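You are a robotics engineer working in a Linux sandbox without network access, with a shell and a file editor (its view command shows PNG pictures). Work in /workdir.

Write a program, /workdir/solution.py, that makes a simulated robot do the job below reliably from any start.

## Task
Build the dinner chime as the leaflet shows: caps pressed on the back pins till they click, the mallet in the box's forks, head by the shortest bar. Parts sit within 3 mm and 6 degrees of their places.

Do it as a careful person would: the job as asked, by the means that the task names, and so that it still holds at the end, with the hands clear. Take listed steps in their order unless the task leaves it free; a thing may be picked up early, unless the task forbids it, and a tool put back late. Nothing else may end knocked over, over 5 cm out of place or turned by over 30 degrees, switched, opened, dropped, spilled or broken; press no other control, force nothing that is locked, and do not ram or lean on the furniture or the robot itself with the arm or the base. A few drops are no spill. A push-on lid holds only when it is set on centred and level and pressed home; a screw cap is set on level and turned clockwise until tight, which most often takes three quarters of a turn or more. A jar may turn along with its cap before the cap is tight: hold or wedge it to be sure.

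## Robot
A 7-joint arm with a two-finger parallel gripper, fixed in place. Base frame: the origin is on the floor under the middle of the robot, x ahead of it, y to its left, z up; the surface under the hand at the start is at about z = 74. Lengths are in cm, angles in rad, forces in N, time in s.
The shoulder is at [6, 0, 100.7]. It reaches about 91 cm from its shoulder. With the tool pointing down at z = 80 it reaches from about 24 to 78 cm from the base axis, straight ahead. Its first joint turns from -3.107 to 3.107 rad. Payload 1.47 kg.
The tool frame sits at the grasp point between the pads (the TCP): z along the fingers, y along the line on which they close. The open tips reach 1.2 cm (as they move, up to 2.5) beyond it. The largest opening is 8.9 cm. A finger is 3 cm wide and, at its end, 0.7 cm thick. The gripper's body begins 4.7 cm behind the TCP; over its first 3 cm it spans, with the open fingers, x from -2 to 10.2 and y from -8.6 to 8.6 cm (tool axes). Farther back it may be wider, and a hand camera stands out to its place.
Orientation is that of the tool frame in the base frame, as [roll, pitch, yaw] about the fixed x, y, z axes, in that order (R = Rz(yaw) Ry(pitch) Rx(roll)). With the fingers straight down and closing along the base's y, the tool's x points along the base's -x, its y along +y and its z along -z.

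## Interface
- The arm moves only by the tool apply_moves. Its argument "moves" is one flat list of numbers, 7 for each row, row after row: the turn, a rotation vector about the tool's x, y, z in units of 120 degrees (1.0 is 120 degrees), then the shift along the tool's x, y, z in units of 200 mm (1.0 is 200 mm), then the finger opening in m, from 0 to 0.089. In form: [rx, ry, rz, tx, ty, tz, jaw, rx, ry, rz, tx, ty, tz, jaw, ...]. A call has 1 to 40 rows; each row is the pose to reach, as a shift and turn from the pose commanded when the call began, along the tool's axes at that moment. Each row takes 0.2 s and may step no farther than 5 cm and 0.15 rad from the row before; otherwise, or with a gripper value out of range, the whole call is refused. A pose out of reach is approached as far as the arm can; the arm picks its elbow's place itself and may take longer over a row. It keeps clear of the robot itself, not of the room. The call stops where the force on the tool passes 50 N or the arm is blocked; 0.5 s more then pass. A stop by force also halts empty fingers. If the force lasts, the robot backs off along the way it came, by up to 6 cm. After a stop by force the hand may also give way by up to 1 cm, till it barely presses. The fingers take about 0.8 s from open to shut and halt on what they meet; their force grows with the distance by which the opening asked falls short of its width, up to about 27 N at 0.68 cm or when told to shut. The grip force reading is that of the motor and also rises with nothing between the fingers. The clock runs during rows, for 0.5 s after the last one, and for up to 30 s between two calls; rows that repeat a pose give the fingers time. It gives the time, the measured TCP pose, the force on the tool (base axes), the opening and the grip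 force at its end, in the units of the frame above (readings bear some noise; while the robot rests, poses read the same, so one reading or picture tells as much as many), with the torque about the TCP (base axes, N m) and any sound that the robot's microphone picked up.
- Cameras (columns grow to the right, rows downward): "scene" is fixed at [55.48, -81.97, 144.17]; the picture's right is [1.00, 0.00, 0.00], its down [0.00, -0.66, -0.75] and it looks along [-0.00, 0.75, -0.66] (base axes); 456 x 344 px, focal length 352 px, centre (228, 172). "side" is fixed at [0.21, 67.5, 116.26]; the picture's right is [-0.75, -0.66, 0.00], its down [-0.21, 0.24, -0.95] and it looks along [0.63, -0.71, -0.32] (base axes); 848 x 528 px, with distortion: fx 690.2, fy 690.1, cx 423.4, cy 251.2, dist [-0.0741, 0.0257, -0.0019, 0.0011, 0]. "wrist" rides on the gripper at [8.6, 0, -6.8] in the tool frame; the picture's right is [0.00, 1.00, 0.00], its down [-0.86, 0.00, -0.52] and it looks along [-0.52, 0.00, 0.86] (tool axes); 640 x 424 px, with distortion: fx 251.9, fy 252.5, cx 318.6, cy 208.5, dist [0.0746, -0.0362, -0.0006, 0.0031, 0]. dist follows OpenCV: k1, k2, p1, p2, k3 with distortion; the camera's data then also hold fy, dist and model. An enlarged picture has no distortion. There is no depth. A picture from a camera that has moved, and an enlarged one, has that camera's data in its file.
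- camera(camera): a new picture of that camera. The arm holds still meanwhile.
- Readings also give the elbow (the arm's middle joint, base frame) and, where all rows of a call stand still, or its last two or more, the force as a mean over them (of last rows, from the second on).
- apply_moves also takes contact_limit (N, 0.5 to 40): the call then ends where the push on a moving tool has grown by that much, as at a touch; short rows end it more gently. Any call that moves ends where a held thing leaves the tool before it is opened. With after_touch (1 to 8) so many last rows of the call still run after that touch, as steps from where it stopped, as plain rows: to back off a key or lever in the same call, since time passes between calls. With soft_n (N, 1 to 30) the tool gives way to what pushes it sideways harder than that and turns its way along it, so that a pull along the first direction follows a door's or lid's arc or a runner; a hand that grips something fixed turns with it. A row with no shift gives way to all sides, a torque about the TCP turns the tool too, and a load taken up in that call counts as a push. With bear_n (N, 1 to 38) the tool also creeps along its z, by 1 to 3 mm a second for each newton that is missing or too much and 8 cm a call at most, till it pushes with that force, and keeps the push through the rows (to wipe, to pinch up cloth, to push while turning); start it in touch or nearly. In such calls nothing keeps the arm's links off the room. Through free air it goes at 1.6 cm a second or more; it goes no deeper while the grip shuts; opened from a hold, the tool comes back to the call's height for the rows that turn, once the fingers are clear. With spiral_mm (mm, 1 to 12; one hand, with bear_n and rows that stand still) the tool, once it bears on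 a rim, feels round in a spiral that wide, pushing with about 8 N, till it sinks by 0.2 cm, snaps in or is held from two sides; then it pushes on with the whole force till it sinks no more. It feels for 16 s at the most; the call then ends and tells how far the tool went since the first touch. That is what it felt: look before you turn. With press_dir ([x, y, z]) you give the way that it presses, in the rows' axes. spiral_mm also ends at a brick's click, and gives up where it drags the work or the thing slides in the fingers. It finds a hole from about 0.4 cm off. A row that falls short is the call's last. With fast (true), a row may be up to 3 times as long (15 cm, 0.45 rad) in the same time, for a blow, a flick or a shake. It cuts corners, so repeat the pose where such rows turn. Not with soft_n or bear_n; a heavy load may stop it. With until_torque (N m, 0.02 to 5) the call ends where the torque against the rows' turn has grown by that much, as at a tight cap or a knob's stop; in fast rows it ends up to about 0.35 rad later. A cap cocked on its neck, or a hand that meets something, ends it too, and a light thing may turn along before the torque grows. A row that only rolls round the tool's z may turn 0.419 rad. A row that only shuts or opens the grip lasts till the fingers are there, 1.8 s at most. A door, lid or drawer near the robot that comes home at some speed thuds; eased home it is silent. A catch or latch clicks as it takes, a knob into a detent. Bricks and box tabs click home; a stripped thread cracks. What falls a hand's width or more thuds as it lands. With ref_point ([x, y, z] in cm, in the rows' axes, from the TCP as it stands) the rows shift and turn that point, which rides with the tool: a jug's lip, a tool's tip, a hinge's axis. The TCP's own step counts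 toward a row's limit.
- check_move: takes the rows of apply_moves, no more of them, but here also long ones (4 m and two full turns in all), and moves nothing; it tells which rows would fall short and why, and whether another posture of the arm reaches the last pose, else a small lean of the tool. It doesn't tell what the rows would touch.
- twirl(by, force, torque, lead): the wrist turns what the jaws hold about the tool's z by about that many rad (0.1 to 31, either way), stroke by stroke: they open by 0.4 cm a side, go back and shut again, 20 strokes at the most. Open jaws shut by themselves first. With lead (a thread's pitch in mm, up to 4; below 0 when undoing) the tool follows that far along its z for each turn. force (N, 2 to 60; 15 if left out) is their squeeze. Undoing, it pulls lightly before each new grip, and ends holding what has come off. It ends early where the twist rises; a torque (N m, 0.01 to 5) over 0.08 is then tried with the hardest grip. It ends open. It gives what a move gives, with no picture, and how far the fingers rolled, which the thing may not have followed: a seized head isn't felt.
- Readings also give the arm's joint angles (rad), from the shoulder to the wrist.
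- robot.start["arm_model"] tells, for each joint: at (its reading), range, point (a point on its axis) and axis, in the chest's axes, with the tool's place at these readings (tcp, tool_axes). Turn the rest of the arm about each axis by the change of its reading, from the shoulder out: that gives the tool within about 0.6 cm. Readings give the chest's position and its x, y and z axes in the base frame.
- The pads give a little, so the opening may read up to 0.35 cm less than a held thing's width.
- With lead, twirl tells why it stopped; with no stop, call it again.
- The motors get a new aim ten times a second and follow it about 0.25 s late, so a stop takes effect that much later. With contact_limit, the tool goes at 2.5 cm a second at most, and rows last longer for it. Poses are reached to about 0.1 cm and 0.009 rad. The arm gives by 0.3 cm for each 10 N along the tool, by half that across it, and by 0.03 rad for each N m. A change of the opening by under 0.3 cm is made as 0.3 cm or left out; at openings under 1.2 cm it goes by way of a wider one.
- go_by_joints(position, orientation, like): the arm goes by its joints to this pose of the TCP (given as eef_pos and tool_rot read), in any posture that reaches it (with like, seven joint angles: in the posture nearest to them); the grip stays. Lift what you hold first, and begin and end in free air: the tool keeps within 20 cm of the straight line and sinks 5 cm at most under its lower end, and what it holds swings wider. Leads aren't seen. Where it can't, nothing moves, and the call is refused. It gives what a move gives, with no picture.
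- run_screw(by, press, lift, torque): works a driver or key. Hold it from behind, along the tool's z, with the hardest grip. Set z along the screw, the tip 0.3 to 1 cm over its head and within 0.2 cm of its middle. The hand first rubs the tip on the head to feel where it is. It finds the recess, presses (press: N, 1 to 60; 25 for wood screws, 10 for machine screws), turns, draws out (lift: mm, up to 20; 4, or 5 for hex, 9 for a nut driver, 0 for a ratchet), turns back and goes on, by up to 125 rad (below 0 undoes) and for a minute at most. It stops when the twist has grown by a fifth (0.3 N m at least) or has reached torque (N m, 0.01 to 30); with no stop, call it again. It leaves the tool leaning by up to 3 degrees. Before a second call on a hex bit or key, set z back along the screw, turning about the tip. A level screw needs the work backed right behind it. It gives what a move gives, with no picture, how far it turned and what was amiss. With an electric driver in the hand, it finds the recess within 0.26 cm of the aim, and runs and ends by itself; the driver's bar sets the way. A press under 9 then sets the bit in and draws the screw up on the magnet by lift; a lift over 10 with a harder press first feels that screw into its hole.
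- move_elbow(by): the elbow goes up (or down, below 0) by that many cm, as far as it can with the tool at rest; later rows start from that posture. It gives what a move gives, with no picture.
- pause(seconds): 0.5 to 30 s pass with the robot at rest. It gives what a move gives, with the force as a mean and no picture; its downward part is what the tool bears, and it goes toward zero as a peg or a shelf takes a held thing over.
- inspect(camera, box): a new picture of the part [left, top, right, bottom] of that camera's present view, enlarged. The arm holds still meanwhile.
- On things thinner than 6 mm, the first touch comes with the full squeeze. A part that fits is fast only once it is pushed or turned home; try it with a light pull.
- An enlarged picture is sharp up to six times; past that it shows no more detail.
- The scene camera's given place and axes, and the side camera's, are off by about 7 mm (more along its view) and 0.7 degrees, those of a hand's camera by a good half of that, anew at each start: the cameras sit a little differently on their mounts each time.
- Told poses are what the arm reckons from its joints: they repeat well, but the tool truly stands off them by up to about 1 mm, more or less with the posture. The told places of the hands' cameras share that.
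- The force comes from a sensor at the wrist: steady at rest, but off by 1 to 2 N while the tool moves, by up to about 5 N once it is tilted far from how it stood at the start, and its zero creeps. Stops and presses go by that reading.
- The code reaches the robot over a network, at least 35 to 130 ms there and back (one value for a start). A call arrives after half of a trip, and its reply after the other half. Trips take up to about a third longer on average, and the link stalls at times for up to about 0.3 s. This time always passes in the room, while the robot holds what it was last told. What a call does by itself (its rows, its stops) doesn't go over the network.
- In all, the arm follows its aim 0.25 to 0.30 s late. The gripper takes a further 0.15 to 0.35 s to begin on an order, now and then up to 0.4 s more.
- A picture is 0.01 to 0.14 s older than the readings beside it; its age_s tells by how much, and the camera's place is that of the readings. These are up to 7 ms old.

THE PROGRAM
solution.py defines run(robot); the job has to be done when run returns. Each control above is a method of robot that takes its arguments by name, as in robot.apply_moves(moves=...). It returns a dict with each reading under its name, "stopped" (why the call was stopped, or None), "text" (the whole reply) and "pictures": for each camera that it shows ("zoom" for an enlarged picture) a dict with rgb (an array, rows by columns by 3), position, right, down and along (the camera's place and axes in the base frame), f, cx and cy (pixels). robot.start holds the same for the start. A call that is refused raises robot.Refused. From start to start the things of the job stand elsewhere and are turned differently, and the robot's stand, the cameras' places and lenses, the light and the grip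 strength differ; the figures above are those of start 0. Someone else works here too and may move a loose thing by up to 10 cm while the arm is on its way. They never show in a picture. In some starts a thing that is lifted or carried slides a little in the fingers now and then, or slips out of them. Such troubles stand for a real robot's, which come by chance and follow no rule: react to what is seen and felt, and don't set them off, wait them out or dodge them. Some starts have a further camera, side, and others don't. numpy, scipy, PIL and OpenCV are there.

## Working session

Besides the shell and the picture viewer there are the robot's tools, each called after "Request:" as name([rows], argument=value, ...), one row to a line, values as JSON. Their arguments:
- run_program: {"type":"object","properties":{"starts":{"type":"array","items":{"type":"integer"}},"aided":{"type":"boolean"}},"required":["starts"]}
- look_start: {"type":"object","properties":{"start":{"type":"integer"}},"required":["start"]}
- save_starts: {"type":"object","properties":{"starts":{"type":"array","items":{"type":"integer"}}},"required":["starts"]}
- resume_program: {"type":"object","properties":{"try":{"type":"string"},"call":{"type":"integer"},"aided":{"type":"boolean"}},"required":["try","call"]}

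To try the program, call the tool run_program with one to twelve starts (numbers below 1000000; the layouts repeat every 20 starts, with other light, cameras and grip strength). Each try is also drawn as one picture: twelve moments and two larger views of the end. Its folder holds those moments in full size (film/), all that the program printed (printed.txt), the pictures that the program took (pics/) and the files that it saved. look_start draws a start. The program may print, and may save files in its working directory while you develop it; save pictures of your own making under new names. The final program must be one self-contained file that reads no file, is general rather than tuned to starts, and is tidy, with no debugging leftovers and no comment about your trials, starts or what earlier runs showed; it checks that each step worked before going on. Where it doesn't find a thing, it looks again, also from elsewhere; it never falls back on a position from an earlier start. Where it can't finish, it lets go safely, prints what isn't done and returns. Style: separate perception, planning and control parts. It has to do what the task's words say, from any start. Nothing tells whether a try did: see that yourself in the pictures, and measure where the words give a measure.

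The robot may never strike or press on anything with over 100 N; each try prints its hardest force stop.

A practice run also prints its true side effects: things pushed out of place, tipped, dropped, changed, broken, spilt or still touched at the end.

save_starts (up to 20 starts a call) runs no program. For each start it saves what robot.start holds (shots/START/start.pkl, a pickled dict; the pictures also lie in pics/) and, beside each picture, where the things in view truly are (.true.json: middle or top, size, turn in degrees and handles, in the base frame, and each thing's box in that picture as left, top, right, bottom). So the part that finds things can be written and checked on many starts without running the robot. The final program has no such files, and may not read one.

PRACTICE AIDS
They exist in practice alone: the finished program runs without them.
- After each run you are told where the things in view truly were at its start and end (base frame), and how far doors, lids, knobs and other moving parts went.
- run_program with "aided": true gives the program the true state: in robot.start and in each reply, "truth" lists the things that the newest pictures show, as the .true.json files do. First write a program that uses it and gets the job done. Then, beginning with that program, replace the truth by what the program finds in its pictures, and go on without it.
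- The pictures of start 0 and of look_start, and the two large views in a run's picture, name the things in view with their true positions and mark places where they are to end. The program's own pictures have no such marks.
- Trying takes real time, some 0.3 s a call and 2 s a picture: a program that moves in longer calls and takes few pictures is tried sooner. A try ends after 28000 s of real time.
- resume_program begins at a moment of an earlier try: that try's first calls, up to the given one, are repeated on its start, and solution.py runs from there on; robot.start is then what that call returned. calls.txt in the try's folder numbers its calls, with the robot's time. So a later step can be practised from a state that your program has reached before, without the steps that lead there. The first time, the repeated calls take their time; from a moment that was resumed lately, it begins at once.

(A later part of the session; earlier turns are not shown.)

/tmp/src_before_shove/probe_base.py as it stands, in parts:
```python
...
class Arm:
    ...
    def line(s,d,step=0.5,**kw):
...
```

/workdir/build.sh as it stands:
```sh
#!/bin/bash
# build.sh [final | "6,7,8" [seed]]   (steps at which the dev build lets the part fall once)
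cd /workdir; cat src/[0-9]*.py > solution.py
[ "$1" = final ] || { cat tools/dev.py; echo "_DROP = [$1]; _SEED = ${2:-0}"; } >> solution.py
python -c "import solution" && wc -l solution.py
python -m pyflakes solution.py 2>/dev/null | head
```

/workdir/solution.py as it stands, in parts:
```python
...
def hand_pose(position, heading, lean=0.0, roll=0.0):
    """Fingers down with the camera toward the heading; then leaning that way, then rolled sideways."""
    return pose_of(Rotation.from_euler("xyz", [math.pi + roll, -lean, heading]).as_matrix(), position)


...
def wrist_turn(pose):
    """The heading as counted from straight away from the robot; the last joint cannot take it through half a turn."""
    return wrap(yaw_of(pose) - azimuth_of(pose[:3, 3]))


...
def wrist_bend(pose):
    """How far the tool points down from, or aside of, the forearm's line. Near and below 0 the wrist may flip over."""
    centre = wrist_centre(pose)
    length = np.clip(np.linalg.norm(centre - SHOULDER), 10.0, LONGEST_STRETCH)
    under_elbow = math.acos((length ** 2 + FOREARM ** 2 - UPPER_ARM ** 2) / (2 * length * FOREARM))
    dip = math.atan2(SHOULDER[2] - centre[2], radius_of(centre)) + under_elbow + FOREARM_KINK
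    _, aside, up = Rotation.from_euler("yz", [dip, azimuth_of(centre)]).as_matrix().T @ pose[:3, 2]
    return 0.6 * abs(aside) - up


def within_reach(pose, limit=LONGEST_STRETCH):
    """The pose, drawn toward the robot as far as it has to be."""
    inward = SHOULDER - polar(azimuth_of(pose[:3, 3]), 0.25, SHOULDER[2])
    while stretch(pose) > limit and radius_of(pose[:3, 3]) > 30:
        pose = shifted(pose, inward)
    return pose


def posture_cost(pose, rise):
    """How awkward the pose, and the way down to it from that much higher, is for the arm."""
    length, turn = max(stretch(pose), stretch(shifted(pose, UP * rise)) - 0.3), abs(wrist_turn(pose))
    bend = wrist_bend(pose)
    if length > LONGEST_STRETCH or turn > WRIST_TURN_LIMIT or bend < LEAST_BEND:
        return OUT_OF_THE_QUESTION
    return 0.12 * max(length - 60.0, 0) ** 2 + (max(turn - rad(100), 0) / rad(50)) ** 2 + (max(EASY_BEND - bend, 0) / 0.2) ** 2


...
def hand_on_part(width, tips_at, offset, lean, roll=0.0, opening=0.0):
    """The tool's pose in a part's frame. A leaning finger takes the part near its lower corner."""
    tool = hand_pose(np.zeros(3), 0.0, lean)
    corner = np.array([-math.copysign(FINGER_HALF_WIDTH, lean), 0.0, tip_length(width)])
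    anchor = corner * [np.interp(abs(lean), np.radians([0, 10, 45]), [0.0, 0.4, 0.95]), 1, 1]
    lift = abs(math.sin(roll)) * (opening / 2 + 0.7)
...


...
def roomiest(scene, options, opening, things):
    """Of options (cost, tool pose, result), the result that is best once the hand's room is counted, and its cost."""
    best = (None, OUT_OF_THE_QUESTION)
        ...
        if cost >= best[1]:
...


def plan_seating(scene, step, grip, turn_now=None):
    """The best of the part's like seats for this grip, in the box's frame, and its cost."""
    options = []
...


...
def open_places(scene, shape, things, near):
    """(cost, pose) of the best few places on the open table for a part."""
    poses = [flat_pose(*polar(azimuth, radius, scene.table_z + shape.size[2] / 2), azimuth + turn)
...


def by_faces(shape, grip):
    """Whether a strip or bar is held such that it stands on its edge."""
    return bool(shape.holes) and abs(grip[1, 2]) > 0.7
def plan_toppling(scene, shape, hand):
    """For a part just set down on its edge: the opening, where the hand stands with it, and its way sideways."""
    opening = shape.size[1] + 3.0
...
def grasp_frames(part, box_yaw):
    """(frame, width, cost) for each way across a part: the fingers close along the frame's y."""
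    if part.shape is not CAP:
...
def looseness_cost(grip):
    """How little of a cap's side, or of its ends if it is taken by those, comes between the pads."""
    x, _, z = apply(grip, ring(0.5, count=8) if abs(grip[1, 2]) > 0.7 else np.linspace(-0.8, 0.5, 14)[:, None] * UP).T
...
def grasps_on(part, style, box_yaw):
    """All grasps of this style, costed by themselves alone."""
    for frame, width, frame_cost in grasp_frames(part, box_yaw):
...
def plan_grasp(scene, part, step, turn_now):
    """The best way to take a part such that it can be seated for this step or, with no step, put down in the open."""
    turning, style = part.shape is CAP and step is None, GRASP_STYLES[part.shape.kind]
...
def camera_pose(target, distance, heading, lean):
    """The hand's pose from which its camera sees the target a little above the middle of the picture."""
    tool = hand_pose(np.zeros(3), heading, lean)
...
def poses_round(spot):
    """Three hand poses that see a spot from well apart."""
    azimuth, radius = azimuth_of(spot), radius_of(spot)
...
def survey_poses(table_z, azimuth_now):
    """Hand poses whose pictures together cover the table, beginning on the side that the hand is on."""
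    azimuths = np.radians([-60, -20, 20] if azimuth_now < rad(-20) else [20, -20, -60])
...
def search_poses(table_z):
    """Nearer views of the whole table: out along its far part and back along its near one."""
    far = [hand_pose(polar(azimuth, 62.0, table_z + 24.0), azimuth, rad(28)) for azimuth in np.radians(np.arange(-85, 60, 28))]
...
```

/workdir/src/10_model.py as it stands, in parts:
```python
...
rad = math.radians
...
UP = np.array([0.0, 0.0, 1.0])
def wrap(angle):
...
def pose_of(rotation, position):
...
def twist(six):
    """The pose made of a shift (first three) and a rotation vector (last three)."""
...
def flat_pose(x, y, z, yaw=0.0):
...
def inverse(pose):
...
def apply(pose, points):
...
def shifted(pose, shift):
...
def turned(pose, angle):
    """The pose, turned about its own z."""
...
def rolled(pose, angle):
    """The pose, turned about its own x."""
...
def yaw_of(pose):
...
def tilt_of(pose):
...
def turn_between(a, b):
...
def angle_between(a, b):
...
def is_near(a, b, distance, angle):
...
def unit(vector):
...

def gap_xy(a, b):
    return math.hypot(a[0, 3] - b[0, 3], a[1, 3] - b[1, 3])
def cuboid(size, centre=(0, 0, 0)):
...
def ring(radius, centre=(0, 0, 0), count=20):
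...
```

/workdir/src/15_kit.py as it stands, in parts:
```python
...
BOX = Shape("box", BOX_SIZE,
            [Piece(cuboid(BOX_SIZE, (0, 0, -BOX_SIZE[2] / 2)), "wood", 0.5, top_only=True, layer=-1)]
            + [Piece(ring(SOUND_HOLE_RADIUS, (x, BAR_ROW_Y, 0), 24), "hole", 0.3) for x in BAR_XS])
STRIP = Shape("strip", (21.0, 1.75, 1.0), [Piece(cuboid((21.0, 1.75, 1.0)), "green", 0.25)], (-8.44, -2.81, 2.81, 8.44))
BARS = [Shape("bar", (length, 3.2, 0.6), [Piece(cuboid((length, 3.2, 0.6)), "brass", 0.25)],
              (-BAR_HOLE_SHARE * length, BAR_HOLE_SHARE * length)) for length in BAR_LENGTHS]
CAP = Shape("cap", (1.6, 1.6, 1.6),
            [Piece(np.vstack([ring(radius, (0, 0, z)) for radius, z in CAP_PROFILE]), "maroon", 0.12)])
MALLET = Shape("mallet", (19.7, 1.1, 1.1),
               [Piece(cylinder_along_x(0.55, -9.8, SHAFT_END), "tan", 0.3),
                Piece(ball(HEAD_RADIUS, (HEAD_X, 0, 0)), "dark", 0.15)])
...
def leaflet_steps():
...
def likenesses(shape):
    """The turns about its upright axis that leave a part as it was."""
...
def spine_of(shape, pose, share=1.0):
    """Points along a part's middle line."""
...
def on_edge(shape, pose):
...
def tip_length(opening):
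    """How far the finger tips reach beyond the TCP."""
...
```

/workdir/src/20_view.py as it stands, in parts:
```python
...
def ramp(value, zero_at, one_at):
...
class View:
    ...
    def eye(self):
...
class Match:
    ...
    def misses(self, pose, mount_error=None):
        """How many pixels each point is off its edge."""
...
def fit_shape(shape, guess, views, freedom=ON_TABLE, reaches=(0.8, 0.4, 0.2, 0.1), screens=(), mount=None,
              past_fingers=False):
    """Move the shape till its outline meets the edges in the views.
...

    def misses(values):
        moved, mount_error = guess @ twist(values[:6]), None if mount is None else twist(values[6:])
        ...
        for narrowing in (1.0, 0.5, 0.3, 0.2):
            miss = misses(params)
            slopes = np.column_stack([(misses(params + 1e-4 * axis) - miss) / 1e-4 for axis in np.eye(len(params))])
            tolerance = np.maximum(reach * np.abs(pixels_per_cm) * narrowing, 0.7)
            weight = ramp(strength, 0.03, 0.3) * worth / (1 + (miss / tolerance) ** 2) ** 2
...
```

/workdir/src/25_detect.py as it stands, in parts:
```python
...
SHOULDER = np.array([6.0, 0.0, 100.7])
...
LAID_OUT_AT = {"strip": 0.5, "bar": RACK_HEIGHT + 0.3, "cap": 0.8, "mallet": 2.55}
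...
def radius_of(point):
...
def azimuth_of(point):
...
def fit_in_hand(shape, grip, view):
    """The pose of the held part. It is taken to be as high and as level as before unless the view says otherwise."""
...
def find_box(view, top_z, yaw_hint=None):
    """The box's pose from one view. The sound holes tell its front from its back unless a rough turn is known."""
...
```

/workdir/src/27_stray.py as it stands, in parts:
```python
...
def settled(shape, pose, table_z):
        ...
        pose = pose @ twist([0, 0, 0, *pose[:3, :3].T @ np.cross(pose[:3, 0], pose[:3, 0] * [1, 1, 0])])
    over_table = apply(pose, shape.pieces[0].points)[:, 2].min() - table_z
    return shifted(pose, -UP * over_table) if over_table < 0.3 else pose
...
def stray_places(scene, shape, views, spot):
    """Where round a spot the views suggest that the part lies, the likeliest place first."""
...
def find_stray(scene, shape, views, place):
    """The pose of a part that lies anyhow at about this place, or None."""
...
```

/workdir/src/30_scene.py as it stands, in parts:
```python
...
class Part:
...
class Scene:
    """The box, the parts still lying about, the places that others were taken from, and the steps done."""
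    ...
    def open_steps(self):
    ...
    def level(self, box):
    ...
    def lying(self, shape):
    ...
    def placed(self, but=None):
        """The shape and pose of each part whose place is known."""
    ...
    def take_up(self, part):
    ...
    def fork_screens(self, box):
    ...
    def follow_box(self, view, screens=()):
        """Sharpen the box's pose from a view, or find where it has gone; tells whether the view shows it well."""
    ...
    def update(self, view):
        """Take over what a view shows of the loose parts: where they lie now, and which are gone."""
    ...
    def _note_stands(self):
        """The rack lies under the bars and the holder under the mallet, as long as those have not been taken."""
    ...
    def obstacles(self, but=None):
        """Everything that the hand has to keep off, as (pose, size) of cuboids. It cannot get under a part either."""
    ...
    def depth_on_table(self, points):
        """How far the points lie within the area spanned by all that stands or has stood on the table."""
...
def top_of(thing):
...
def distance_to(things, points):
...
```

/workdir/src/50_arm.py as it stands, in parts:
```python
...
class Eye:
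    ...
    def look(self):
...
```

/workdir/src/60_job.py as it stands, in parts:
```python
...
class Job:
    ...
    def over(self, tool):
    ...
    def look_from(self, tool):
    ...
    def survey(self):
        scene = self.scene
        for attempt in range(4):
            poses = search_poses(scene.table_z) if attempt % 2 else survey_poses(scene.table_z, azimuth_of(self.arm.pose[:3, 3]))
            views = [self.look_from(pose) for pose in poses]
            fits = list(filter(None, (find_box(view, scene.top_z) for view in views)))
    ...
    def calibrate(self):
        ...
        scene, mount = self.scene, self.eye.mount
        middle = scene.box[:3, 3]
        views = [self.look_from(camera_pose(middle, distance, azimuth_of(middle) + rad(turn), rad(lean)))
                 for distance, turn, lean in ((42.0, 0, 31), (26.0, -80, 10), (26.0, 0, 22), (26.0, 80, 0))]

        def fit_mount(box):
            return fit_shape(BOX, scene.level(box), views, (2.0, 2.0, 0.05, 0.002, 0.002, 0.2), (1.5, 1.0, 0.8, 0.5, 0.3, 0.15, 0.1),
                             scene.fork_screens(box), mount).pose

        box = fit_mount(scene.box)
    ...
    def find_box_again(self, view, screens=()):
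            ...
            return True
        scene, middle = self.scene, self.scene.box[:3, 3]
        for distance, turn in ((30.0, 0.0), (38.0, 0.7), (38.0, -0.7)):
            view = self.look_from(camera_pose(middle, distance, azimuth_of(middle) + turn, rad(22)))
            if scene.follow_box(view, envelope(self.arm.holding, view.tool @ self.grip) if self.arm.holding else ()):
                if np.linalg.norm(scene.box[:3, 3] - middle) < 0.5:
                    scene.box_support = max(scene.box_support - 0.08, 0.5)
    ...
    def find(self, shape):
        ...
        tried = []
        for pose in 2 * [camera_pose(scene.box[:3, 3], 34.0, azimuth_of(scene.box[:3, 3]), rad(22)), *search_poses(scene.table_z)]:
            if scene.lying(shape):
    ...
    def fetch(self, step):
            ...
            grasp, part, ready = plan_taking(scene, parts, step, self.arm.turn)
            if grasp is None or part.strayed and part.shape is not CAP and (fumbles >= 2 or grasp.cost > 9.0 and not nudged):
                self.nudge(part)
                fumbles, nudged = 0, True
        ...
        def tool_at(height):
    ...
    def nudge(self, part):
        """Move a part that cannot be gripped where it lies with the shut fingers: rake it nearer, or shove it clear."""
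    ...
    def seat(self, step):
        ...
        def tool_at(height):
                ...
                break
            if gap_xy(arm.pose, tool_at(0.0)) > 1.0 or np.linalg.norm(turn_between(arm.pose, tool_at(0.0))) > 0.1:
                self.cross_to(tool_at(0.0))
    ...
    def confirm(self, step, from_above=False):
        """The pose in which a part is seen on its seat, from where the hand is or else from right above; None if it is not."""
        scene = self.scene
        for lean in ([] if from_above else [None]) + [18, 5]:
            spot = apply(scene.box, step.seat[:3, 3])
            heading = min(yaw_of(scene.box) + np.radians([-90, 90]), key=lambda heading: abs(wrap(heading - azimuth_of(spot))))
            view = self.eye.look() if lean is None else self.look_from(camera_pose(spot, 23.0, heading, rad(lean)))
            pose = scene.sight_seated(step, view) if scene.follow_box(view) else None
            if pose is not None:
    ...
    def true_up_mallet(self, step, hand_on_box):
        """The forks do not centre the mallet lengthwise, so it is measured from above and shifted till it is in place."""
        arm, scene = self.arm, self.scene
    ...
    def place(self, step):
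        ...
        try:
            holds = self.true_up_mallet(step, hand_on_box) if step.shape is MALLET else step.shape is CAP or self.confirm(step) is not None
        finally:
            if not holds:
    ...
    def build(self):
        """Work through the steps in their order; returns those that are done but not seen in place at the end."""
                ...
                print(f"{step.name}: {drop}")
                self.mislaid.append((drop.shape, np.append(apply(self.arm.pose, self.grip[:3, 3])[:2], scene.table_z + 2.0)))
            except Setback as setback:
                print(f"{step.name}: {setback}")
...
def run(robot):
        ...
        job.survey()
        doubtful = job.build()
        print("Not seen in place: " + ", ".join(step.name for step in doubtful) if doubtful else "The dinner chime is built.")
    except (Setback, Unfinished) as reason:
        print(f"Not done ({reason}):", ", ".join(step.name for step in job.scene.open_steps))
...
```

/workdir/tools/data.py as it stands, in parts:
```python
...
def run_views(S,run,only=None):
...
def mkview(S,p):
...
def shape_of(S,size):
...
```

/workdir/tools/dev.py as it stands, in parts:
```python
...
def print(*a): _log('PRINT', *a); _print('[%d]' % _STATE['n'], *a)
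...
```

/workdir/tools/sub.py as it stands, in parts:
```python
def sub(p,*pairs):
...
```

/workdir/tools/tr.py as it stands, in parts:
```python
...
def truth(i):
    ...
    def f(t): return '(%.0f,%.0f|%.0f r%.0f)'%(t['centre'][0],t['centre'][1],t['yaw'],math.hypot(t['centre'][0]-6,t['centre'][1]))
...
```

```bash
cd /workdir && cat > /tmp/ed.py <<'EOF'
import sys; sys.path.insert(0,'tools')
from sub import sub, between
sub('src/20_view.py',
('    def misses(values):', '    def misses(matches, values):'),
('''            miss = misses(params)
            slopes = np.column_stack([(misses(params + 1e-4 * axis) - miss) / 1e-4 for axis in np.eye(len(params))])
''', '''            miss = misses(matches, params)
            slopes = np.column_stack([misses(matches, params + step) - miss for step in 1e-4 * np.eye(len(params))]) / 1e-4
'''.replace('''            slopes = np.column_stack([misses(matches, params + step) - miss for step in 1e-4 * np.eye(len(params))]) / 1e-4
''','''            nudged = params + 1e-4 * np.eye(len(params))
            slopes = np.column_stack([misses(matches, values) - miss for values in nudged]) / 1e-4
''')),
('''    miss = misses(params)
    agrees''', '''    miss = misses(matches, params)
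    agrees'''))
EOF
python /tmp/ed.py && cat > src/40_plan.py <<'EOF'


# ---------------------------------------------------------------------------------------------------------------------
# Planning: what the arm can do
# ---------------------------------------------------------------------------------------------------------------------

WRIST_BEHIND_TCP, WRIST_OFFSET, WRIST_RADIUS = 24.7, 7.6, 6.0
UPPER_ARM, FOREARM, FOREARM_KINK = 29.8, 35.1, 0.22
LONGEST_STRETCH = 64.2
EASY_BEND, LEAST_BEND = 0.25, -0.05
WRIST_TURN_LIMIT = rad(168)
FINGER_HALF_WIDTH = 1.5
FINGER_PROFILE = ((0.0, 0.7), (0.5, 0.7), (1.0, 0.8), (1.6, 0.9), (2.3, 1.1),      # (way from the tip, thickness)
                  (3.0, 1.25), (3.7, 1.4), (4.5, 2.2), (5.5, 3.0), (6.5, 4.1))
OUT_OF_THE_QUESTION = 1e3


def excess(value, limit):
    return max(value - limit, 0.0)


def hand_pose(position, heading, lean=0.0, roll=0.0):
    """Fingers down with the camera toward the heading; then leaning that way, then rolled sideways."""
    return pose_of(Rotation.from_euler("xyz", [math.pi + roll, -lean, heading]).as_matrix(), position)


def hand_angles(pose):
    roll, pitch, heading = Rotation.from_matrix(pose[:3, :3]).as_euler("xyz")
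    return heading, -pitch, wrap(roll - math.pi)


def polar(azimuth, radius, z):
    return np.array([SHOULDER[0] + radius * math.cos(azimuth), SHOULDER[1] + radius * math.sin(azimuth), z])


def wrist_turn(pose):
    """The heading as counted from straight away from the robot; the last joint cannot take it through half a turn."""
    return wrap(yaw_of(pose) - azimuth_of(pose[:3, 3]))


def wrist_centre(pose):
    along = pose[:3, 2]
    joint = pose[:3, 3] - WRIST_BEHIND_TCP * along
    return joint + WRIST_OFFSET * unit(SHOULDER - joint - ((SHOULDER - joint) @ along) * along)


def stretch(pose):
    return float(np.linalg.norm(wrist_centre(pose) - SHOULDER))


def wrist_bend(pose):
    """How far the tool points down from, or aside of, the forearm's line. Near and below 0 the wrist may flip over."""
    centre = wrist_centre(pose)
    length = np.clip(np.linalg.norm(centre - SHOULDER), 10.0, LONGEST_STRETCH)
    under_elbow = math.acos((length ** 2 + FOREARM ** 2 - UPPER_ARM ** 2) / (2 * length * FOREARM))
    dip = math.atan2(SHOULDER[2] - centre[2], radius_of(centre)) + under_elbow + FOREARM_KINK
    _, aside, up = Rotation.from_euler("yz", [dip, azimuth_of(centre)]).as_matrix().T @ pose[:3, 2]
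    return 0.6 * abs(aside) - up


def within_reach(pose, limit=LONGEST_STRETCH):
    """The pose, drawn toward the robot as far as it has to be."""
    inward = SHOULDER - polar(azimuth_of(pose[:3, 3]), 0.25, SHOULDER[2])
    while stretch(pose) > limit and radius_of(pose[:3, 3]) > 30:
        pose = shifted(pose, inward)
    return pose


def posture_cost(pose, rise=5.0):
    """How awkward the pose, and the way down to it from that much higher, is for the arm."""
    length = max(stretch(pose), stretch(shifted(pose, UP * rise)) - 0.3)
    turn, bend = abs(wrist_turn(pose)), wrist_bend(pose)
    if length > LONGEST_STRETCH or turn > WRIST_TURN_LIMIT or bend < LEAST_BEND:
        return OUT_OF_THE_QUESTION
    return (0.12 * excess(length, 60.0) ** 2 + (excess(turn, rad(100)) / rad(50)) ** 2
            + (excess(EASY_BEND, bend) / 0.2) ** 2)


def finger_points(tool, opening):
    tip = tip_length(opening)
    return apply(tool, [[x, side * (opening / 2 + share * thickness), tip - way] for way, thickness in FINGER_PROFILE
                        for x in np.linspace(-FINGER_HALF_WIDTH, FINGER_HALF_WIDTH, 7)
                        for side in (-1, 1) for share in (0, 1)])


def hand_points(tool):
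    """Points on the gripper's body and on its camera."""
    camera = [[x, y, -4.7] for x in (6.0, 8.2, 10.4) for y in (-2.5, 0.0, 2.5)]
    body = [ring(1.0, count=16) * [4.0, 5.5, 0] + UP * z for z in (-7.7, -11.0, -15.0, -19.0, -23.0)]
    return apply(tool, np.vstack([camera, *body]))


def crowding_cost(scene, tool, opening, things):
    """How near the hand comes to anything, or to a pose that failed. The tips may come close over what lies below."""
    fingers, hand = finger_points(tool, opening), hand_points(tool)
    beside = [thing for thing in things if top_of(thing) > lowest(fingers) - 0.08]
    gap = min(distance_to(beside, fingers).min() + 0.1,
              min(distance_to(things, hand).min(), lowest(hand) - scene.table_z) - 0.6,
              distance_to(things, wrist_centre(tool)[None])[0] - WRIST_RADIUS - 0.6)
    if gap < 0.0 or lowest(fingers) < scene.table_z:
        return OUT_OF_THE_QUESTION
    failures = sum(gap_xy(tool, other) < 3.0 and angle_between(tool, other) < 0.3 for other in scene.shunned)
    return 12.0 * excess(0.6, gap) ** 2 + 4.0 * failures


def roomiest(scene, options, opening, things):
    """Of options (cost, tool pose, result), the result that is best once the hand's room is counted, and its cost."""
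    best = (None, OUT_OF_THE_QUESTION)
    for cost, tool, result in sorted(options, key=lambda option: option[0]):
        if cost >= best[1]:
            break
        cost += crowding_cost(scene, tool, opening, things)
        if cost < best[1]:
            best = (result, cost)
    return best


def plan_path(start, turn_now, goal, step_cm, step_rad):
    """Poses from start to goal that swing round the shoulder, with the wrist bent and its last joint off its limit."""
    limit = max(LONGEST_STRETCH - 1.0, stretch(start), stretch(goal)) + 0.01

    def numbers(pose, turn):
        _, lean, roll = hand_angles(pose)
        return np.array([azimuth_of(pose[:3, 3]), radius_of(pose[:3, 3]), pose[2, 3], turn, lean, roll])

    def sweep(first, last):
        swing, reach, rise, *turns = np.abs(last - first)
        extent = max((swing * max(first[1], last[1]) + reach + rise) / step_cm, (swing + sum(turns)) / step_rad)
        return [within_reach(hand_pose(polar(azimuth, radius, z), azimuth + turn, lean, roll), limit)
                for azimuth, radius, z, turn, lean, roll in np.linspace(first, last, 6 * math.ceil(extent) + 2)[1:]]

    ends = numbers(start, turn_now), numbers(goal, wrist_turn(goal))
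    path = sweep(*ends)
    if min(map(wrist_bend, path[::4])) < min(EASY_BEND, wrist_bend(start), wrist_bend(goal)) - 0.03:
        upright = [end * [1, 1, 1, 1, 0, 1] for end in ends]
        path = sweep(ends[0], upright[0]) + sweep(*upright) + sweep(upright[1], ends[1])
    rows = [start]
    for before, pose in zip([start] + path, path):
        if not is_near(rows[-1], pose, step_cm, step_rad):
            rows.append(before)
    return rows[1:] + [goal]


# ---------------------------------------------------------------------------------------------------------------------
# Planning: where to look from
# ---------------------------------------------------------------------------------------------------------------------

CAMERA_AT = (8.6, 0.0, -6.8)


def camera_pose(target, distance, heading, lean):
    """The hand's pose from which its camera sees the target a little above the middle of the picture."""
    tool = hand_pose(np.zeros(3), heading, lean)
    ahead = apply(tool, CAMERA_AT + distance * np.array([-0.33, 0.0, 0.94]))
    tool = within_reach(shifted(tool, target - ahead), LONGEST_STRETCH - 1.5)
    return tool if wrist_bend(tool) > EASY_BEND or lean < 0 else camera_pose(target, distance, heading, lean - rad(3))


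def box_view_pose(box, distance, turn, lean):
    return camera_pose(box[:3, 3], distance, azimuth_of(box[:3, 3]) + turn, lean)


def seat_view_pose(box, step, lean):
    """From near above a seat, with the picture's rows along the box's front."""
    spot = apply(box, step.seat[:3, 3])
    heading = min(yaw_of(box) + np.radians([-90, 90]), key=lambda heading: abs(wrap(heading - azimuth_of(spot))))
    return camera_pose(spot, 23.0, heading, lean)


def poses_round(spot):
    """Three hand poses that see a spot from well apart."""
    azimuth, radius = azimuth_of(spot), radius_of(spot)
    frame, lean = flat_pose(*spot, azimuth), rad(np.interp(radius, [40, 70], [5, 26]))
    offsets = ((2.0, -9.0, 0.0), (-9.0 if radius > 45 else 10.0, 0.0, 0.0), (2.0, 9.0, 0.0))
    return [camera_pose(target, 23.0, azimuth, lean) for target in apply(frame, offsets)]


def poses_on_arc(degrees, radius, z, lean):
    return [hand_pose(polar(azimuth, radius, z), azimuth, lean) for azimuth in np.radians(degrees)]


def survey_poses(table_z, hand):
    """Hand poses whose pictures together cover the table, beginning on the side that the hand is on."""
    degrees = [-60, -20, 20] if azimuth_of(hand[:3, 3]) < rad(-20) else [20, -20, -60]
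    return poses_on_arc(degrees, 52.0, table_z + 38.0, rad(31))


def search_poses(table_z):
    """Nearer views of the whole table: out along its far part and back along its near one."""
    return (poses_on_arc(np.arange(-85, 60, 28), 62.0, table_z + 24.0, rad(28))
            + poses_on_arc(np.arange(45, -90, -42), 40.0, table_z + 24.0, rad(8)))


# ---------------------------------------------------------------------------------------------------------------------
# Planning: taking and seating a part
# ---------------------------------------------------------------------------------------------------------------------

@dataclass
class GraspStyle:
    """How a kind of part is taken, across its width. A choice costs 1 where it is one scale off the best."""
    tips_at: tuple          # the fingers' lowest edge, over the part's middle; all but the first are for strays
    offsets: tuple          # along its length
    best_offset: float
    offset_scale: float
    leans: tuple            # degrees about the closing line; above 0 the camera rises
    best_lean: float
    lean_scale: float
    rolls: tuple = (0,)     # degrees about the part's length, where it lies and where it is seated
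    roll_scale: float = 5.0

    def cost(self, offset, lean, roll):
        return (((offset - self.best_offset) / self.offset_scale) ** 2
                + ((lean - self.best_lean) / self.lean_scale) ** 2 + (roll / self.roll_scale) ** 2)


LEANS = (-15, -8, 0, 8, 15, 22, 30, 38, 45)
GRASP_STYLES = {
    "strip": GraspStyle((-0.35, -0.05), tuple(range(-8, 9, 2)), 2.0, 5.0, LEANS, 0.0, 24.0, (0, -2, 2, -4, 4), 3.5),
    "bar": GraspStyle((-0.9, -0.5, -0.16), (-1.2, -0.6, 0.0, 0.6, 1.2), 0.2, 1.0, LEANS, 0.0, 18.0),
    "cap": GraspStyle((-0.58, -0.3, 0.0), (0.0,), 0.0, 1.0, (0, 8, 15, 22, 30, 36, 42, 48, 54), 12.0, 30.0),
    "mallet": GraspStyle((-1.2, -0.8, -0.4), (-3.6, -2.0, 0.0, 1.5, 3.0), 1.5, 5.0, LEANS, 0.0, 28.0,
                         (0, -10, 10, -20, 20, -30, 30), 12.0),
}
CAP_TURNING_STYLE = GraspStyle((-0.58, -0.35, -0.15, 0.1), (-0.5, -0.25, 0.0, 0.25, 0.5, 0.9, 1.3), 0.5, 2.0,
                               (-14, -7, 0, 12, 24, 35, 45, 55, 65), 0.0, 50.0)


@dataclass
class Grasp:
    tool: np.ndarray        # where the TCP goes
    width: float            # of the part between the pads
    opening: float          # on the way there
    grip: np.ndarray        # the part's pose in the tool frame once it is held
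    cost: float


def release_opening(shape):
    return shape.size[1] + 1.0


def plan_seating(scene, step, grip, turn_now=None):
    """The best of the part's like seats for this grip, in the box's frame, and its cost."""
    options = []
    for likeness, roll in product(likenesses(step.shape), GRASP_STYLES[step.shape.kind].rolls):
        lift = abs(math.sin(rad(roll))) * (2.0 if step.shape is STRIP else 0.0)
        seat = step.seat @ likeness @ twist([0, 0, lift, rad(roll), 0, 0])
        tool = scene.box @ seat @ inverse(grip)
        travel = 0.0 if turn_now is None else 0.1 * abs(wrist_turn(tool) - turn_now)
        options.append((posture_cost(tool, 6.0) + travel + min((roll / 3.5) ** 2, 4.0), tool, seat))
    return roomiest(scene, options, release_opening(step.shape), scene.obstacles(but=step))


def hand_on_part(width, tips_at, offset, lean, roll=0.0, opening=0.0):
    """The tool's pose in a part's frame. A leaning finger takes the part near its lower corner."""
    tool = hand_pose(np.zeros(3), 0.0, lean)
    corner = np.array([-math.copysign(FINGER_HALF_WIDTH, lean), 0.0, tip_length(width)])
    anchor = corner * [np.interp(abs(lean), np.radians([0, 10, 45]), [0.0, 0.4, 0.95]), 1, 1]
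    lift = abs(math.sin(roll)) * (opening / 2 + 0.7)
    return shifted(tool, [offset - apply(tool, anchor)[0], 0.0, tips_at + lift - apply(tool, corner)[2]])


def grasp_frames(part, box_yaw):
    """(frame, width, cost) for each way across a part: the fingers close along the frame's y."""
    if part.shape is not CAP:
        frame, width = part.pose, part.shape.size[1]
        if on_edge(part.shape, frame):
            frame, width = rolled(frame, math.copysign(math.pi / 2, -frame[2, 1])), part.shape.size[2]
        return [(turned(frame, turn), width, 0.0) for turn in (0.0, math.pi)]
    axis, frames = part.pose[:3, 2], []
    all_round = math.atan2(axis[1], axis[0]) + np.radians(np.arange(0, 360, 15))
    for heading in [*all_round, *box_yaw + np.radians([0, 90, 180, 270])]:
        frame = flat_pose(*part.pose[:3, 3], heading)
        slant = abs(axis @ frame[:3, 1])
        askew = slant * math.sqrt(max(1 - slant ** 2, 0.0))
        frames.append((frame, CAP.size[1] * (1 + 0.83 * askew), 12.0 * askew + slant))
    return frames


def looseness_cost(grip):
    """How little of a cap's side, or of its ends if it is taken by those, comes between the pads."""
    x, _, z = apply(grip, ring(0.5, count=8) if abs(grip[1, 2]) > 0.7 else np.linspace(-0.8, 0.5, 14)[:, None] * UP).T
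    share = ramp(np.minimum(FINGER_HALF_WIDTH - np.abs(x), tip_length(CAP.size[1]) - z), 0.0, 0.3).mean()
    return 25.0 * excess(0.7, share) ** 2 if share > 0.03 else OUT_OF_THE_QUESTION


def grasps_on(part, style, box_yaw):
    """All grasps of this style, costed by themselves alone."""
    depths = style.tips_at if part.strayed else style.tips_at[:1]
    choices = list(product(enumerate(depths), style.offsets, style.leans, style.rolls, ((1.3, 0.0), (0.7, 0.6))))
    for frame, width, frame_cost in grasp_frames(part, box_yaw):
        sign = frame[:3, 0] @ part.pose[:3, 0] if part.shape is MALLET else 1.0
        squeezed = CAP.size[1] if part.shape is CAP else width
        for (rank, tips_at), offset, lean, roll, (play, tightness) in choices:
            held = hand_on_part(squeezed, tips_at, sign * offset, rad(lean), rad(roll), width + play)
            tool = rolled(frame, rad(roll)) @ held
            # The pads square up a flat-sided part, while a round one stays as it lay.
            grip = inverse(frame @ held if part.shape.holes else tool) @ part.pose
            cost = posture_cost(tool) + frame_cost + tightness + rank + style.cost(offset, lean, roll)
            cost += looseness_cost(grip) if style is CAP_TURNING_STYLE else 0.0
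            yield Grasp(tool, squeezed, width + play, grip, cost)


def grasp_style(shape, to_seat):
    """A part that is only to be put down may be taken more freely: a cap so as to be turned, a bar by an end."""
    style = GRASP_STYLES[shape.kind]
    if to_seat or shape.kind not in ("cap", "bar"):
        return style
    offsets = tuple(np.linspace(-1, 1, 9) * (shape.size[0] / 2 - 1.2))
    return CAP_TURNING_STYLE if shape is CAP else replace(style, offsets=offsets, offset_scale=4.0)


def plan_grasp(scene, part, step, turn_now):
    """The best way to take a part such that it can be seated for this step or, with no step, put down in the open."""
    if step is not None and (on_edge(part.shape, part.pose) or part.shape is CAP and tilt_of(part.pose) > rad(5)):
        return None
    things = scene.obstacles(but=part)
    bars = [(pose, shape.size) for shape, pose in scene.placed(but=part) if shape in BARS]

    def room_cost(grasp):
        """A stray bar's height is not known well, so the tips had better not have another bar close under them."""
        cost = crowding_cost(scene, grasp.tool, grasp.opening, things)
        if part.strayed and part.shape in BARS:
            cost += 6.0 * (distance_to(bars, finger_points(grasp.tool, grasp.opening) - UP * 0.35).min() < 0)
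        return cost

    def sequel_cost(grip):
        if step is not None:
            return plan_seating(scene, step, grip)[1]
        return min(cap_set_downs(grip))[0] if part.shape is CAP else (hand_angles(inverse(grip))[1] / rad(30)) ** 2

    grasps = list(grasps_on(part, grasp_style(part.shape, step is not None), yaw_of(scene.box)))
    for grasp in grasps:
        grasp.cost += 0.1 * abs(wrist_turn(grasp.tool) - turn_now)
    sequels, best = {}, None
    for grasp in sorted(grasps, key=lambda grasp: grasp.cost):
        to_beat = best.cost if best else OUT_OF_THE_QUESTION
        if grasp.cost >= to_beat:
            break
        key = (np.round(grasp.grip[:3, 2 if part.shape is CAP else 0:], 2) + 0.0).tobytes()
        if grasp.cost + sequels.get(key, 0.0) < to_beat:
            grasp.cost += room_cost(grasp)
            if grasp.cost < to_beat and key not in sequels:
                sequels[key] = sequel_cost(grasp.grip)
            grasp.cost += sequels.get(key, 0.0)
            if grasp.cost < to_beat:
                best = grasp
    return best


def plan_taking(scene, parts, step, turn_now):
    """(grasp, part, whether it can be seated from that grasp), strays first. With no grasp, the part needs a nudge."""
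    for strayed in (True, False):
        options, some = [], [part for part in parts if part.strayed == strayed]
        for purpose, detour in ((step, 0.0), (None, 4.0)):
            if not options or strayed and step.shape in BARS and min(option[0] for option in options) > 6.0:
                grasps = [(plan_grasp(scene, part, purpose, turn_now), part) for part in some]
                options += [(grasp.cost + detour, grasp, part, purpose is step) for grasp, part in grasps if grasp]
        if options:
            return min(options, key=lambda option: option[0])[1:]
    return None, parts[0], False


# ---------------------------------------------------------------------------------------------------------------------
# Planning: putting a part down in the open, and nudging one that cannot be gripped
# ---------------------------------------------------------------------------------------------------------------------

def open_places(scene, shape, things, hand):
    """(cost, pose) of the best few places on the open table for a part."""
    poses = [flat_pose(*polar(azimuth, radius, scene.table_z + shape.size[2] / 2), azimuth + turn)
             for azimuth in np.radians(np.arange(-90, 60, 3)) for radius in np.arange(38.0, 69.0, 3.0)
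             for turn in np.radians([0] if shape is CAP else np.arange(0, 180, 22.5))]
    spines = np.array([spine_of(shape, pose) for pose in poses])
    points = spines.reshape(-1, 3)
    rooms, depths = (values.reshape(len(poses), -1).min(axis=1) - shape.size[1] / 2
                     for values in (distance_to(things, points), scene.depth_on_table(points)))
    places = []
    for pose, spine, room, depth in zip(poses, spines, rooms, depths):
        if room > 0.8 and depth > -3.0 and max(map(radius_of, spine)) < 73.0:
            effort = ((radius_of(pose[:3, 3]) - 54.0) / 14.0) ** 2 + gap_xy(pose, hand) / 40.0
            places.append((effort + 0.1 * excess(8.0, room) ** 2 + 0.02 * excess(10.0, depth) ** 2, pose))
    return sorted(places, key=lambda place: place[0])[:12 if shape is CAP else 40]


def cap_set_downs(grip):
    """(cost, lean, TCP height) for setting a held cap on the table. It costs least where it will settle upright."""
    corners = [[x, 0, tip_length(CAP.size[1])] for x in (-FINGER_HALF_WIDTH, FINGER_HALF_WIDTH)]
    options = []
    for lean in np.radians(np.arange(-20, 71, 6)):
        tool = hand_pose(np.zeros(3), 0.0, lean)
        tilt = tilt_of(tool @ grip)
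        quarters = round(tilt / (math.pi / 2))
        cap, fingers = lowest(apply(tool @ grip, CAP.pieces[0].points)), lowest(apply(tool, corners)) - 0.12
        tumble = ((tilt - quarters * math.pi / 2) / rad(15)) ** 2 + (excess(cap, fingers) / 0.3) ** 2
        options.append((8.0 * quarters + tumble + (lean / rad(60)) ** 4, lean, -min(cap, fingers)))
    return options


def cap_parkings(scene, grip, places):
    """(cost, hand pose). A cap left on its side should not point at the robot, or the wrist could not stand it up."""
    set_downs, turns = sorted(cap_set_downs(grip))[:6], (0, -0.8, 0.8, -1.3, 1.3, -1.8, 1.8)
    for (cost, place), (tipping, lean, height), turn in product(places, set_downs, turns):
        tool = hand_pose(np.zeros(3), yaw_of(place) + turn, lean)
        tool = shifted(tool, [*(place - tool @ grip)[:2, 3], scene.table_z + height])
        at_robot = max(-(tool @ grip)[:3, 2] @ place[:3, 0], 0.0)
        yield cost + tipping + 0.2 * turn ** 2 + 4.0 * at_robot, tool


def by_faces(shape, grip):
    """Whether a strip or bar is held such that it stands on its edge."""
    return bool(shape.holes) and abs(grip[1, 2]) > 0.7


def long_parkings(scene, shape, grip, places):
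    """(cost, hand pose). A bar or the mallet had best go back on its stand, if that is free."""
    places = [(cost, turned(place, turn)) for cost, place in places for turn in (0.0, math.pi)]
    if by_faces(shape, grip):
        places = [(cost, rolled(place, math.copysign(math.pi / 2, -grip[2, 1]))) for cost, place in places]
    elif shape is not STRIP:
        others = [(pose, other.size) for other, pose in scene.placed()]
        stands = [part.pose for part in scene.taken if part.shape is shape
                  and distance_to(others, spine_of(shape, part.pose)).min() > shape.size[1] / 2 + 1.5]
        places += [(-3.0, stand @ likeness) for stand in stands for likeness in likenesses(shape)]
    load = np.vstack([finger_points(np.eye(4), release_opening(shape))]
                     + [apply(grip, piece.points) for piece in shape.pieces])
    for cost, place in places:
        tool = place @ inverse(grip)
        yield cost, shifted(tool, UP * (0.15 + excess(scene.table_z, lowest(apply(tool, load)))))


def plan_parking(scene, shape, grip, hand):
    """The hand's pose for putting the held part down, or None."""
    things = scene.obstacles()
    places = open_places(scene, shape, things, hand)
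    parkings = cap_parkings(scene, grip, places) if shape is CAP else long_parkings(scene, shape, grip, places)
    options = [(cost + posture_cost(tool, 6.0), tool, tool) for cost, tool in parkings]
    return roomiest(scene, options, release_opening(shape), things)[0]


def plan_toppling(scene, shape, hand):
    """For a part just set down on its edge: the opening, where the hand stands with it, and its way sideways."""
    opening = shape.size[1] + 3.0
    ways = [side * (opening / 2 + 1.0) * hand[:3, 1] for side in (-1, 1)]
    way = max(ways, key=lambda way: distance_to(scene.obstacles(), hand[None, :3, 3] + way)[0])
    rise = scene.table_z + shape.size[1] - 0.5 - lowest(finger_points(hand, opening))
    return opening, shifted(hand, UP * rise), way


def plan_rake(scene, part):
    """For a part that lies too far off: where the shut fingers go down behind its nearer end, and draw it to."""
    reach = excess(part.shape.size[0] / 2, 2.0)
    end = min(apply(part.pose, [(-reach, 0, 0), (reach, 0, 0)]), key=radius_of)
    headings = azimuth_of(end) + np.radians(np.arange(-90, 91, 30)) if part.shape is CAP \
        else yaw_of(part.pose) + np.radians([-90, 90])
    corners, things, options = apply(part.pose, cuboid(part.shape.size)), scene.obstacles(but=part), []
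    for heading, lean in product(headings, np.radians([12, 20, 28, 36, 44, 52])):
        outward = np.array([math.cos(heading), math.sin(heading), 0.0])
        behind = ((corners - part.pose[:3, 3]) @ outward).max() + 0.5 + (np.ptp(corners[:, 2]) - 0.3) * math.tan(lean)
        tool = hand_pose(np.zeros(3), heading, lean)
        tip = apply(tool, (-FINGER_HALF_WIDTH, 0, tip_length(0.0)))
        tool = shifted(tool, [*(end + behind * outward)[:2], lowest(corners) + 0.3] - tip)
        drawn = shifted(tool, -outward * 5.5)
        cost = posture_cost(tool) + wrap(heading - azimuth_of(end)) ** 2 + lean
        options.append((cost + crowding_cost(scene, drawn, 0.0, things), tool, (tool, drawn)))
    return roomiest(scene, options, 0.0, things)[0]


def shoves(scene, part, things):
    """(cost, way, top edge to push on) for shoving a long part along or across; it costs least where that frees it."""
    shape, flat = part.shape, flat_pose(*part.pose[:3, 3], yaw_of(part.pose))
    half = np.abs(flat[:3, :3].T @ part.pose[:3, :3]) @ shape.size / 2
    half_height = np.abs(part.pose[2, 1:3]) @ shape.size[1:] / 2
    walls = [thing for thing in things if top_of(thing) > flat[2, 3] - half_height + 0.25]
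    sides = np.vstack([spine_of(shape, part.pose) + side * half[1] * flat[:3, 1] for side in (-1, 1)])
    tips_at = max(-0.2 - half_height, scene.table_z + 0.25 - flat[2, 3])
    grasps = [turned(flat, turn) @ hand_on_part(shape.size[1], tips_at, offset, rad(lean))
              for turn in (0.0, math.pi) for lean in (0, 20) for offset in (1.2 - half[0], 0.0, half[0] - 1.2)]
    for axis, length in [*product([0], (-12, -8, -4, 4, 8, 12)), *product([1], (-5.0, -3.2, -1.8, 1.8, 3.2, 5.0))]:
        way = length * flat[:3, axis]
        rooms = [distance_to(walls, sides + share * way).min() for share in (0.0, 0.3, 0.6, 1.0)]
        jam = excess(min(rooms[0], 0.0), min(rooms[1:]))
        then = [(posture_cost(shifted(tool, way)), shifted(tool, way), None) for tool in grasps]
        awkward = min(roomiest(scene, then, release_opening(shape), things)[1], 15.0)
        overhang = excess(-scene.depth_on_table(flat[None, :3, 3] + way)[0], 2.0)
        edge = flat[:3, 3] - half[axis] * unit(way) + UP * half_height
        edge[2] -= (axis == 0) * np.sign(length) * part.pose[2, 0] * shape.size[0] / 2
        yield awkward + 20.0 * jam + 0.15 * abs(length) + 2.0 * overhang, way, edge


def plan_shove(scene, part):
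    """For a long part that is hemmed in: where the shut fingers go down beside it, and push it to."""
    things, options = scene.obstacles(but=part), []
    hands = list(product(np.radians([0, 90, 180, 270]), np.radians([0, 15, 30]), (0.35, 0.6, 1.0)))
    for (cost, way, edge), (turn, lean, depth) in product(shoves(scene, part, things), hands):
        tool, ahead = hand_pose(np.zeros(3), yaw_of(part.pose) + turn, lean), unit(way)
        fingers = finger_points(tool, 0.0)
        foremost = (fingers[fingers[:, 2] < lowest(fingers) + depth + 0.3] @ ahead).max()
        tool = shifted(tool, edge - UP * (lowest(fingers) + depth) - (foremost + 0.3) * ahead)
        sweep = [shifted(tool, share * (way + 0.3 * ahead)) for share in (0.25, 0.5, 0.75, 1.0)]
        cost += max(posture_cost(tool), posture_cost(sweep[-1])) + lean + 0.5 / depth
        if cost < OUT_OF_THE_QUESTION:
            cost += max(crowding_cost(scene, pose, 0.0, things) for pose in sweep)
            options.append((cost, tool, (tool, sweep[-1])))
    return roomiest(scene, options, 0.0, things)[0]
EOF
cat > /tmp/ed.py <<'EOF'
import sys; sys.path.insert(0,'tools')
from sub import sub, between
sub('src/10_model.py', ('def gap_xy(a, b):', 'def lowest(points):\n    return points[:, 2].min()\n\n\ndef gap_xy(a, b):'))
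sub('src/27_stray.py', ('apply(pose, shape.pieces[0].points)[:, 2].min() - table_z', 'lowest(apply(pose, shape.pieces[0].points)) - table_z'))
sub('src/60_job.py',
('''            poses = search_poses(scene.table_z) if attempt % 2 else survey_poses(scene.table_z, azimuth_of(self.arm.pose[:3, 3]))
''', '''            poses = search_poses(scene.table_z) if attempt % 2 else survey_poses(scene.table_z, self.arm.pose)
'''),
('''        middle = scene.box[:3, 3]
        views = [self.look_from(camera_pose(middle, distance, azimuth_of(middle) + rad(turn), rad(lean)))
''', '''        views = [self.look_from(box_view_pose(scene.box, distance, rad(turn), rad(lean)))
'''),
('''            return fit_shape(BOX, scene.level(box), views, (2.0, 2.0, 0.05, 0.002, 0.002, 0.2), (1.5, 1.0, 0.8, 0.5, 0.3, 0.15, 0.1),
                             scene.fork_screens(box), mount).pose
''', '''            return fit_shape(BOX, scene.level(box), views, (2.0, 2.0, 0.05, 0.002, 0.002, 0.2),
                             (1.5, 1.0, 0.8, 0.5, 0.3, 0.15, 0.1), scene.fork_screens(box), mount).pose
'''),
('''        scene, middle = self.scene, self.scene.box[:3, 3]
        for distance, turn in ((30.0, 0.0), (38.0, 0.7), (38.0, -0.7)):
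            view = self.look_from(camera_pose(middle, distance, azimuth_of(middle) + turn, rad(22)))
''', '''        scene, before = self.scene, self.scene.box
        for distance, turn in ((30.0, 0.0), (38.0, 0.7), (38.0, -0.7)):
            view = self.look_from(box_view_pose(before, distance, turn, rad(22)))
'''),
('np.linalg.norm(scene.box[:3, 3] - middle) < 0.5', 'gap_xy(scene.box, before) < 0.5'),
('''camera_pose(scene.box[:3, 3], 34.0, azimuth_of(scene.box[:3, 3]), rad(22))''', '''box_view_pose(scene.box, 34.0, 0.0, rad(22))'''),
('''            if grasp is None or part.strayed and part.shape is not CAP and (fumbles >= 2 or grasp.cost > 9.0 and not nudged):
''', '''            hemmed_in = grasp and part.strayed and (fumbles >= 2 or grasp.cost > 9.0 and not nudged)
            if grasp is None or hemmed_in and part.shape is not CAP:
'''),
('np.linalg.norm(turn_between(arm.pose, tool_at(0.0))) > 0.1', 'angle_between(arm.pose, tool_at(0.0)) > 0.1'),
('''        """The pose in which a part is seen on its seat, from where the hand is or else from right above; None if it is not."""''',
 '''        """The pose in which a part is seen on its seat, from where the hand is or else from right above, or None."""'''),
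('''            spot = apply(scene.box, step.seat[:3, 3])
            heading = min(yaw_of(scene.box) + np.radians([-90, 90]), key=lambda heading: abs(wrap(heading - azimuth_of(spot))))
            view = self.eye.look() if lean is None else self.look_from(camera_pose(spot, 23.0, heading, rad(lean)))
''', '''            view = self.eye.look() if lean is None else self.look_from(seat_view_pose(scene.box, step, rad(lean)))
'''),
('''        """The forks do not centre the mallet lengthwise, so it is measured from above and shifted till it is in place."""''',
 '''        """The forks do not centre the mallet lengthwise, so it is measured and shifted till it is in place."""'''),
('''            holds = self.true_up_mallet(step, hand_on_box) if step.shape is MALLET else step.shape is CAP or self.confirm(step) is not None
''', '''            if step.shape is MALLET:
                holds = self.true_up_mallet(step, hand_on_box)
            else:
                holds = step.shape is CAP or self.confirm(step) is not None
'''),
('''        scene, middle = self.scene, self.scene.box[:3, 3]
        view = self.look_from(camera_pose(middle, 28.0, azimuth_of(middle), rad(18)))
''', '''        scene = self.scene
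        view = self.look_from(box_view_pose(scene.box, 28.0, 0.0, rad(18)))
'''),
('''                self.mislaid.append((drop.shape, np.append(apply(self.arm.pose, self.grip[:3, 3])[:2], scene.table_z + 2.0)))
''', '''                x, y, _ = apply(self.arm.pose, self.grip[:3, 3])
                self.mislaid.append((drop.shape, np.array([x, y, scene.table_z + 2.0])))
'''),
('''        doubtful = job.build()
        print("Not seen in place: " + ", ".join(step.name for step in doubtful) if doubtful else "The dinner chime is built.")
''', '''        doubtful = ", ".join(step.name for step in job.build())
        print(f"Not seen in place: {doubtful}" if doubtful else "The dinner chime is built.")
'''))
EOF
python /tmp/ed.py && ./build.sh final && grep -n '.\{121,\}' src/[0-9]*.py | cut -c1-200
cat > /tmp/reg.py <<'EOF'
import sys; sys.path.insert(0,'/workdir/tools')
from data import *
import types, time
def loadfrom(d,name):
    m=types.ModuleType(name); sys.modules[name]=m
    exec(compile(''.join(open(f).read() for f in sorted(glob.glob(d+'/[0-9]*.py'))),name,'exec'),m.__dict__); return m
def flat(x):
    if x is None: return [np.nan]
    if isinstance(x,(list,tuple)): return [v for y in x for v in flat(y)]
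    if hasattr(x,'__dataclass_fields__'): return flat([getattr(x,k) for k in ('pose','support','seen','error','tool','grip','cost','opening') if hasattr(x,k)])
    return list(np.ravel(np.asarray(x,float)))
def scene(S,s):
    names={'cushion strip':S.STRIP,'pin cap':S.CAP,'mallet':S.MALLET,'longest chime bar':S.BARS[0],'long chime bar':S.BARS[1],'short chime bar':S.BARS[2],'shortest chime bar':S.BARS[3]}
    T=truth(s); sc=S.Scene(S.leaflet_steps())
    t=[t for t in T if t['name']=='sound box'][0]; sc.box=S.flat_pose(*t['centre'][:2],78.4,np.radians(t['yaw']))
    for t in T:
        sh=names.get(t['name'])
        if sh: sc.loose.append(S.Part(sh,S.flat_pose(*t['centre'][:2],74+S.LAID_OUT_AT[sh.kind],np.radians(t['yaw']+(90 if sh.kind=='bar' else 0)))))
    sc._note_stands(); return sc
def planning(S,s):
    out={}; sc=scene(S,s); hand=S.hand_pose([50,-10,90],0.1,0.1)
    for i,st in enumerate(sc.wanted):
        g,p,ready=S.plan_taking(sc,sc.lying(st.shape),st,0.); out['take',i]=(g,ready)
        if g is None: out['rake',i]=S.plan_rake(sc,p)
        else: out['path',i]=S.plan_path(hand,0.1,g.tool,3.0,0.11)
        sc.take_up(p)
        if g is not None and i in (0,4,7,10): out['park',i]=S.plan_parking(sc,st.shape,g.grip,g.tool); out['top',i]=S.plan_toppling(sc,st.shape,g.tool)
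        if i in (4,5,7):
            pose=sc.box@S.flat_pose(*((-5.6,1.5,1.9) if i==4 else (0.2,1.5,1.62)),np.pi/2)@S.twist([0,0,0,0.24*(i==5),0,0]) if i<7 else S.flat_pose(45,-20,74.8,1.0)@S.twist([0,0,0,0,np.pi/2,0])
            q=S.Part(st.shape,pose,strayed=True); sc.loose.append(q); r=S.plan_taking(sc,[q],st,0.); out['stray',i]=(r[0],r[2])
            out['nudge',i]=S.plan_shove(sc,q) if i<7 else S.plan_rake(sc,q); sc.loose.remove(q)
        sc.done.append(st)
    out['views']=S.search_poses(74.)+S.poses_round(sc.box[:3,3])
    return out
def seeing(S,run):
    out={}; P=run_views(S,run); V=[mkview(S,p) for p in P]
    for k,(p,v) in enumerate(zip(P,V)):
        if p['box'] is None: out['box',k]=S.find_box(v,78.4); continue
        if k%2 or k>70: continue
        sc=S.Scene(S.leaflet_steps(),p['table_z'],p['box']); sc.done=[sc.wanted[i] for i in p['done']]
        if p['holding']: out['hand',k]=S.fit_in_hand(shape_of(S,p['holding']),p['grip'],v)
        if not p['zoom']:
            sc.update(v); out['upd',k]=[q.pose for q in sc.loose]; out['fol',k]=(sc.follow_box(v),sc.box)
    for l in open(f'/workdir/runs/{run}/log.txt'):
        m=re.match(r'\[(\d+) .*-- examine (\w+) \[(.*)\]',l)
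        if m:
            n=int(m[1]); i=[k for k,p in enumerate(P) if p['n']>n][0]; p=P[i]; sc=S.Scene(S.leaflet_steps(),p['table_z'],p['box']); sc.done=[sc.wanted[j] for j in p['done']]
            sh=sc.open_steps[0].shape; pl=S.stray_places(sc,sh,V[i:i+3],np.array(m[3].split(),float)); out['pl',n]=pl
            if pl: out['st',n]=S.find_stray(sc,sh,V[i:i+3],pl[0])
    return out
def job(a):
    A,B=loadfrom('/tmp/src_old','old'),loadfrom('/workdir/src','new'); f=planning if isinstance(a,int) else seeing
    x,y=f(A,a),f(B,a); bad=[]
    for k in x:
        u,w=np.array(flat(x[k])),np.array(flat(y.get(k)))
        if u.shape!=w.shape or not np.allclose(u,w,atol=2e-3,equal_nan=True): bad.append((k,np.nanmax(np.abs(u-w)) if u.shape==w.shape else 'shape'))
    return a,len(x),bad
if __name__=='__main__':
    import multiprocessing as mp
    with mp.Pool(4) as pool:
        for r in pool.imap(job,[0,2,7,11,12,13,15,19,'024_start138','024_start146']): print(r,flush=True)
EOF
nproc; time python /tmp/reg.py
```

```text
2194 solution.py
2
(0, 37, [])
(2, 37, [])
(7, 37, [])
(11, 37, [])
(12, 37, [])
(13, 37, [])
(15, 37, [])
(19, 37, [])
('024_start138', 85, [])
('024_start146', 80, [])
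real	2m36.331s
user	5m2.404s
sys	0m3.352s
```

```bash
cd /workdir && ./build.sh "1,6,9,10" 5
```

```text
2292 solution.py
```

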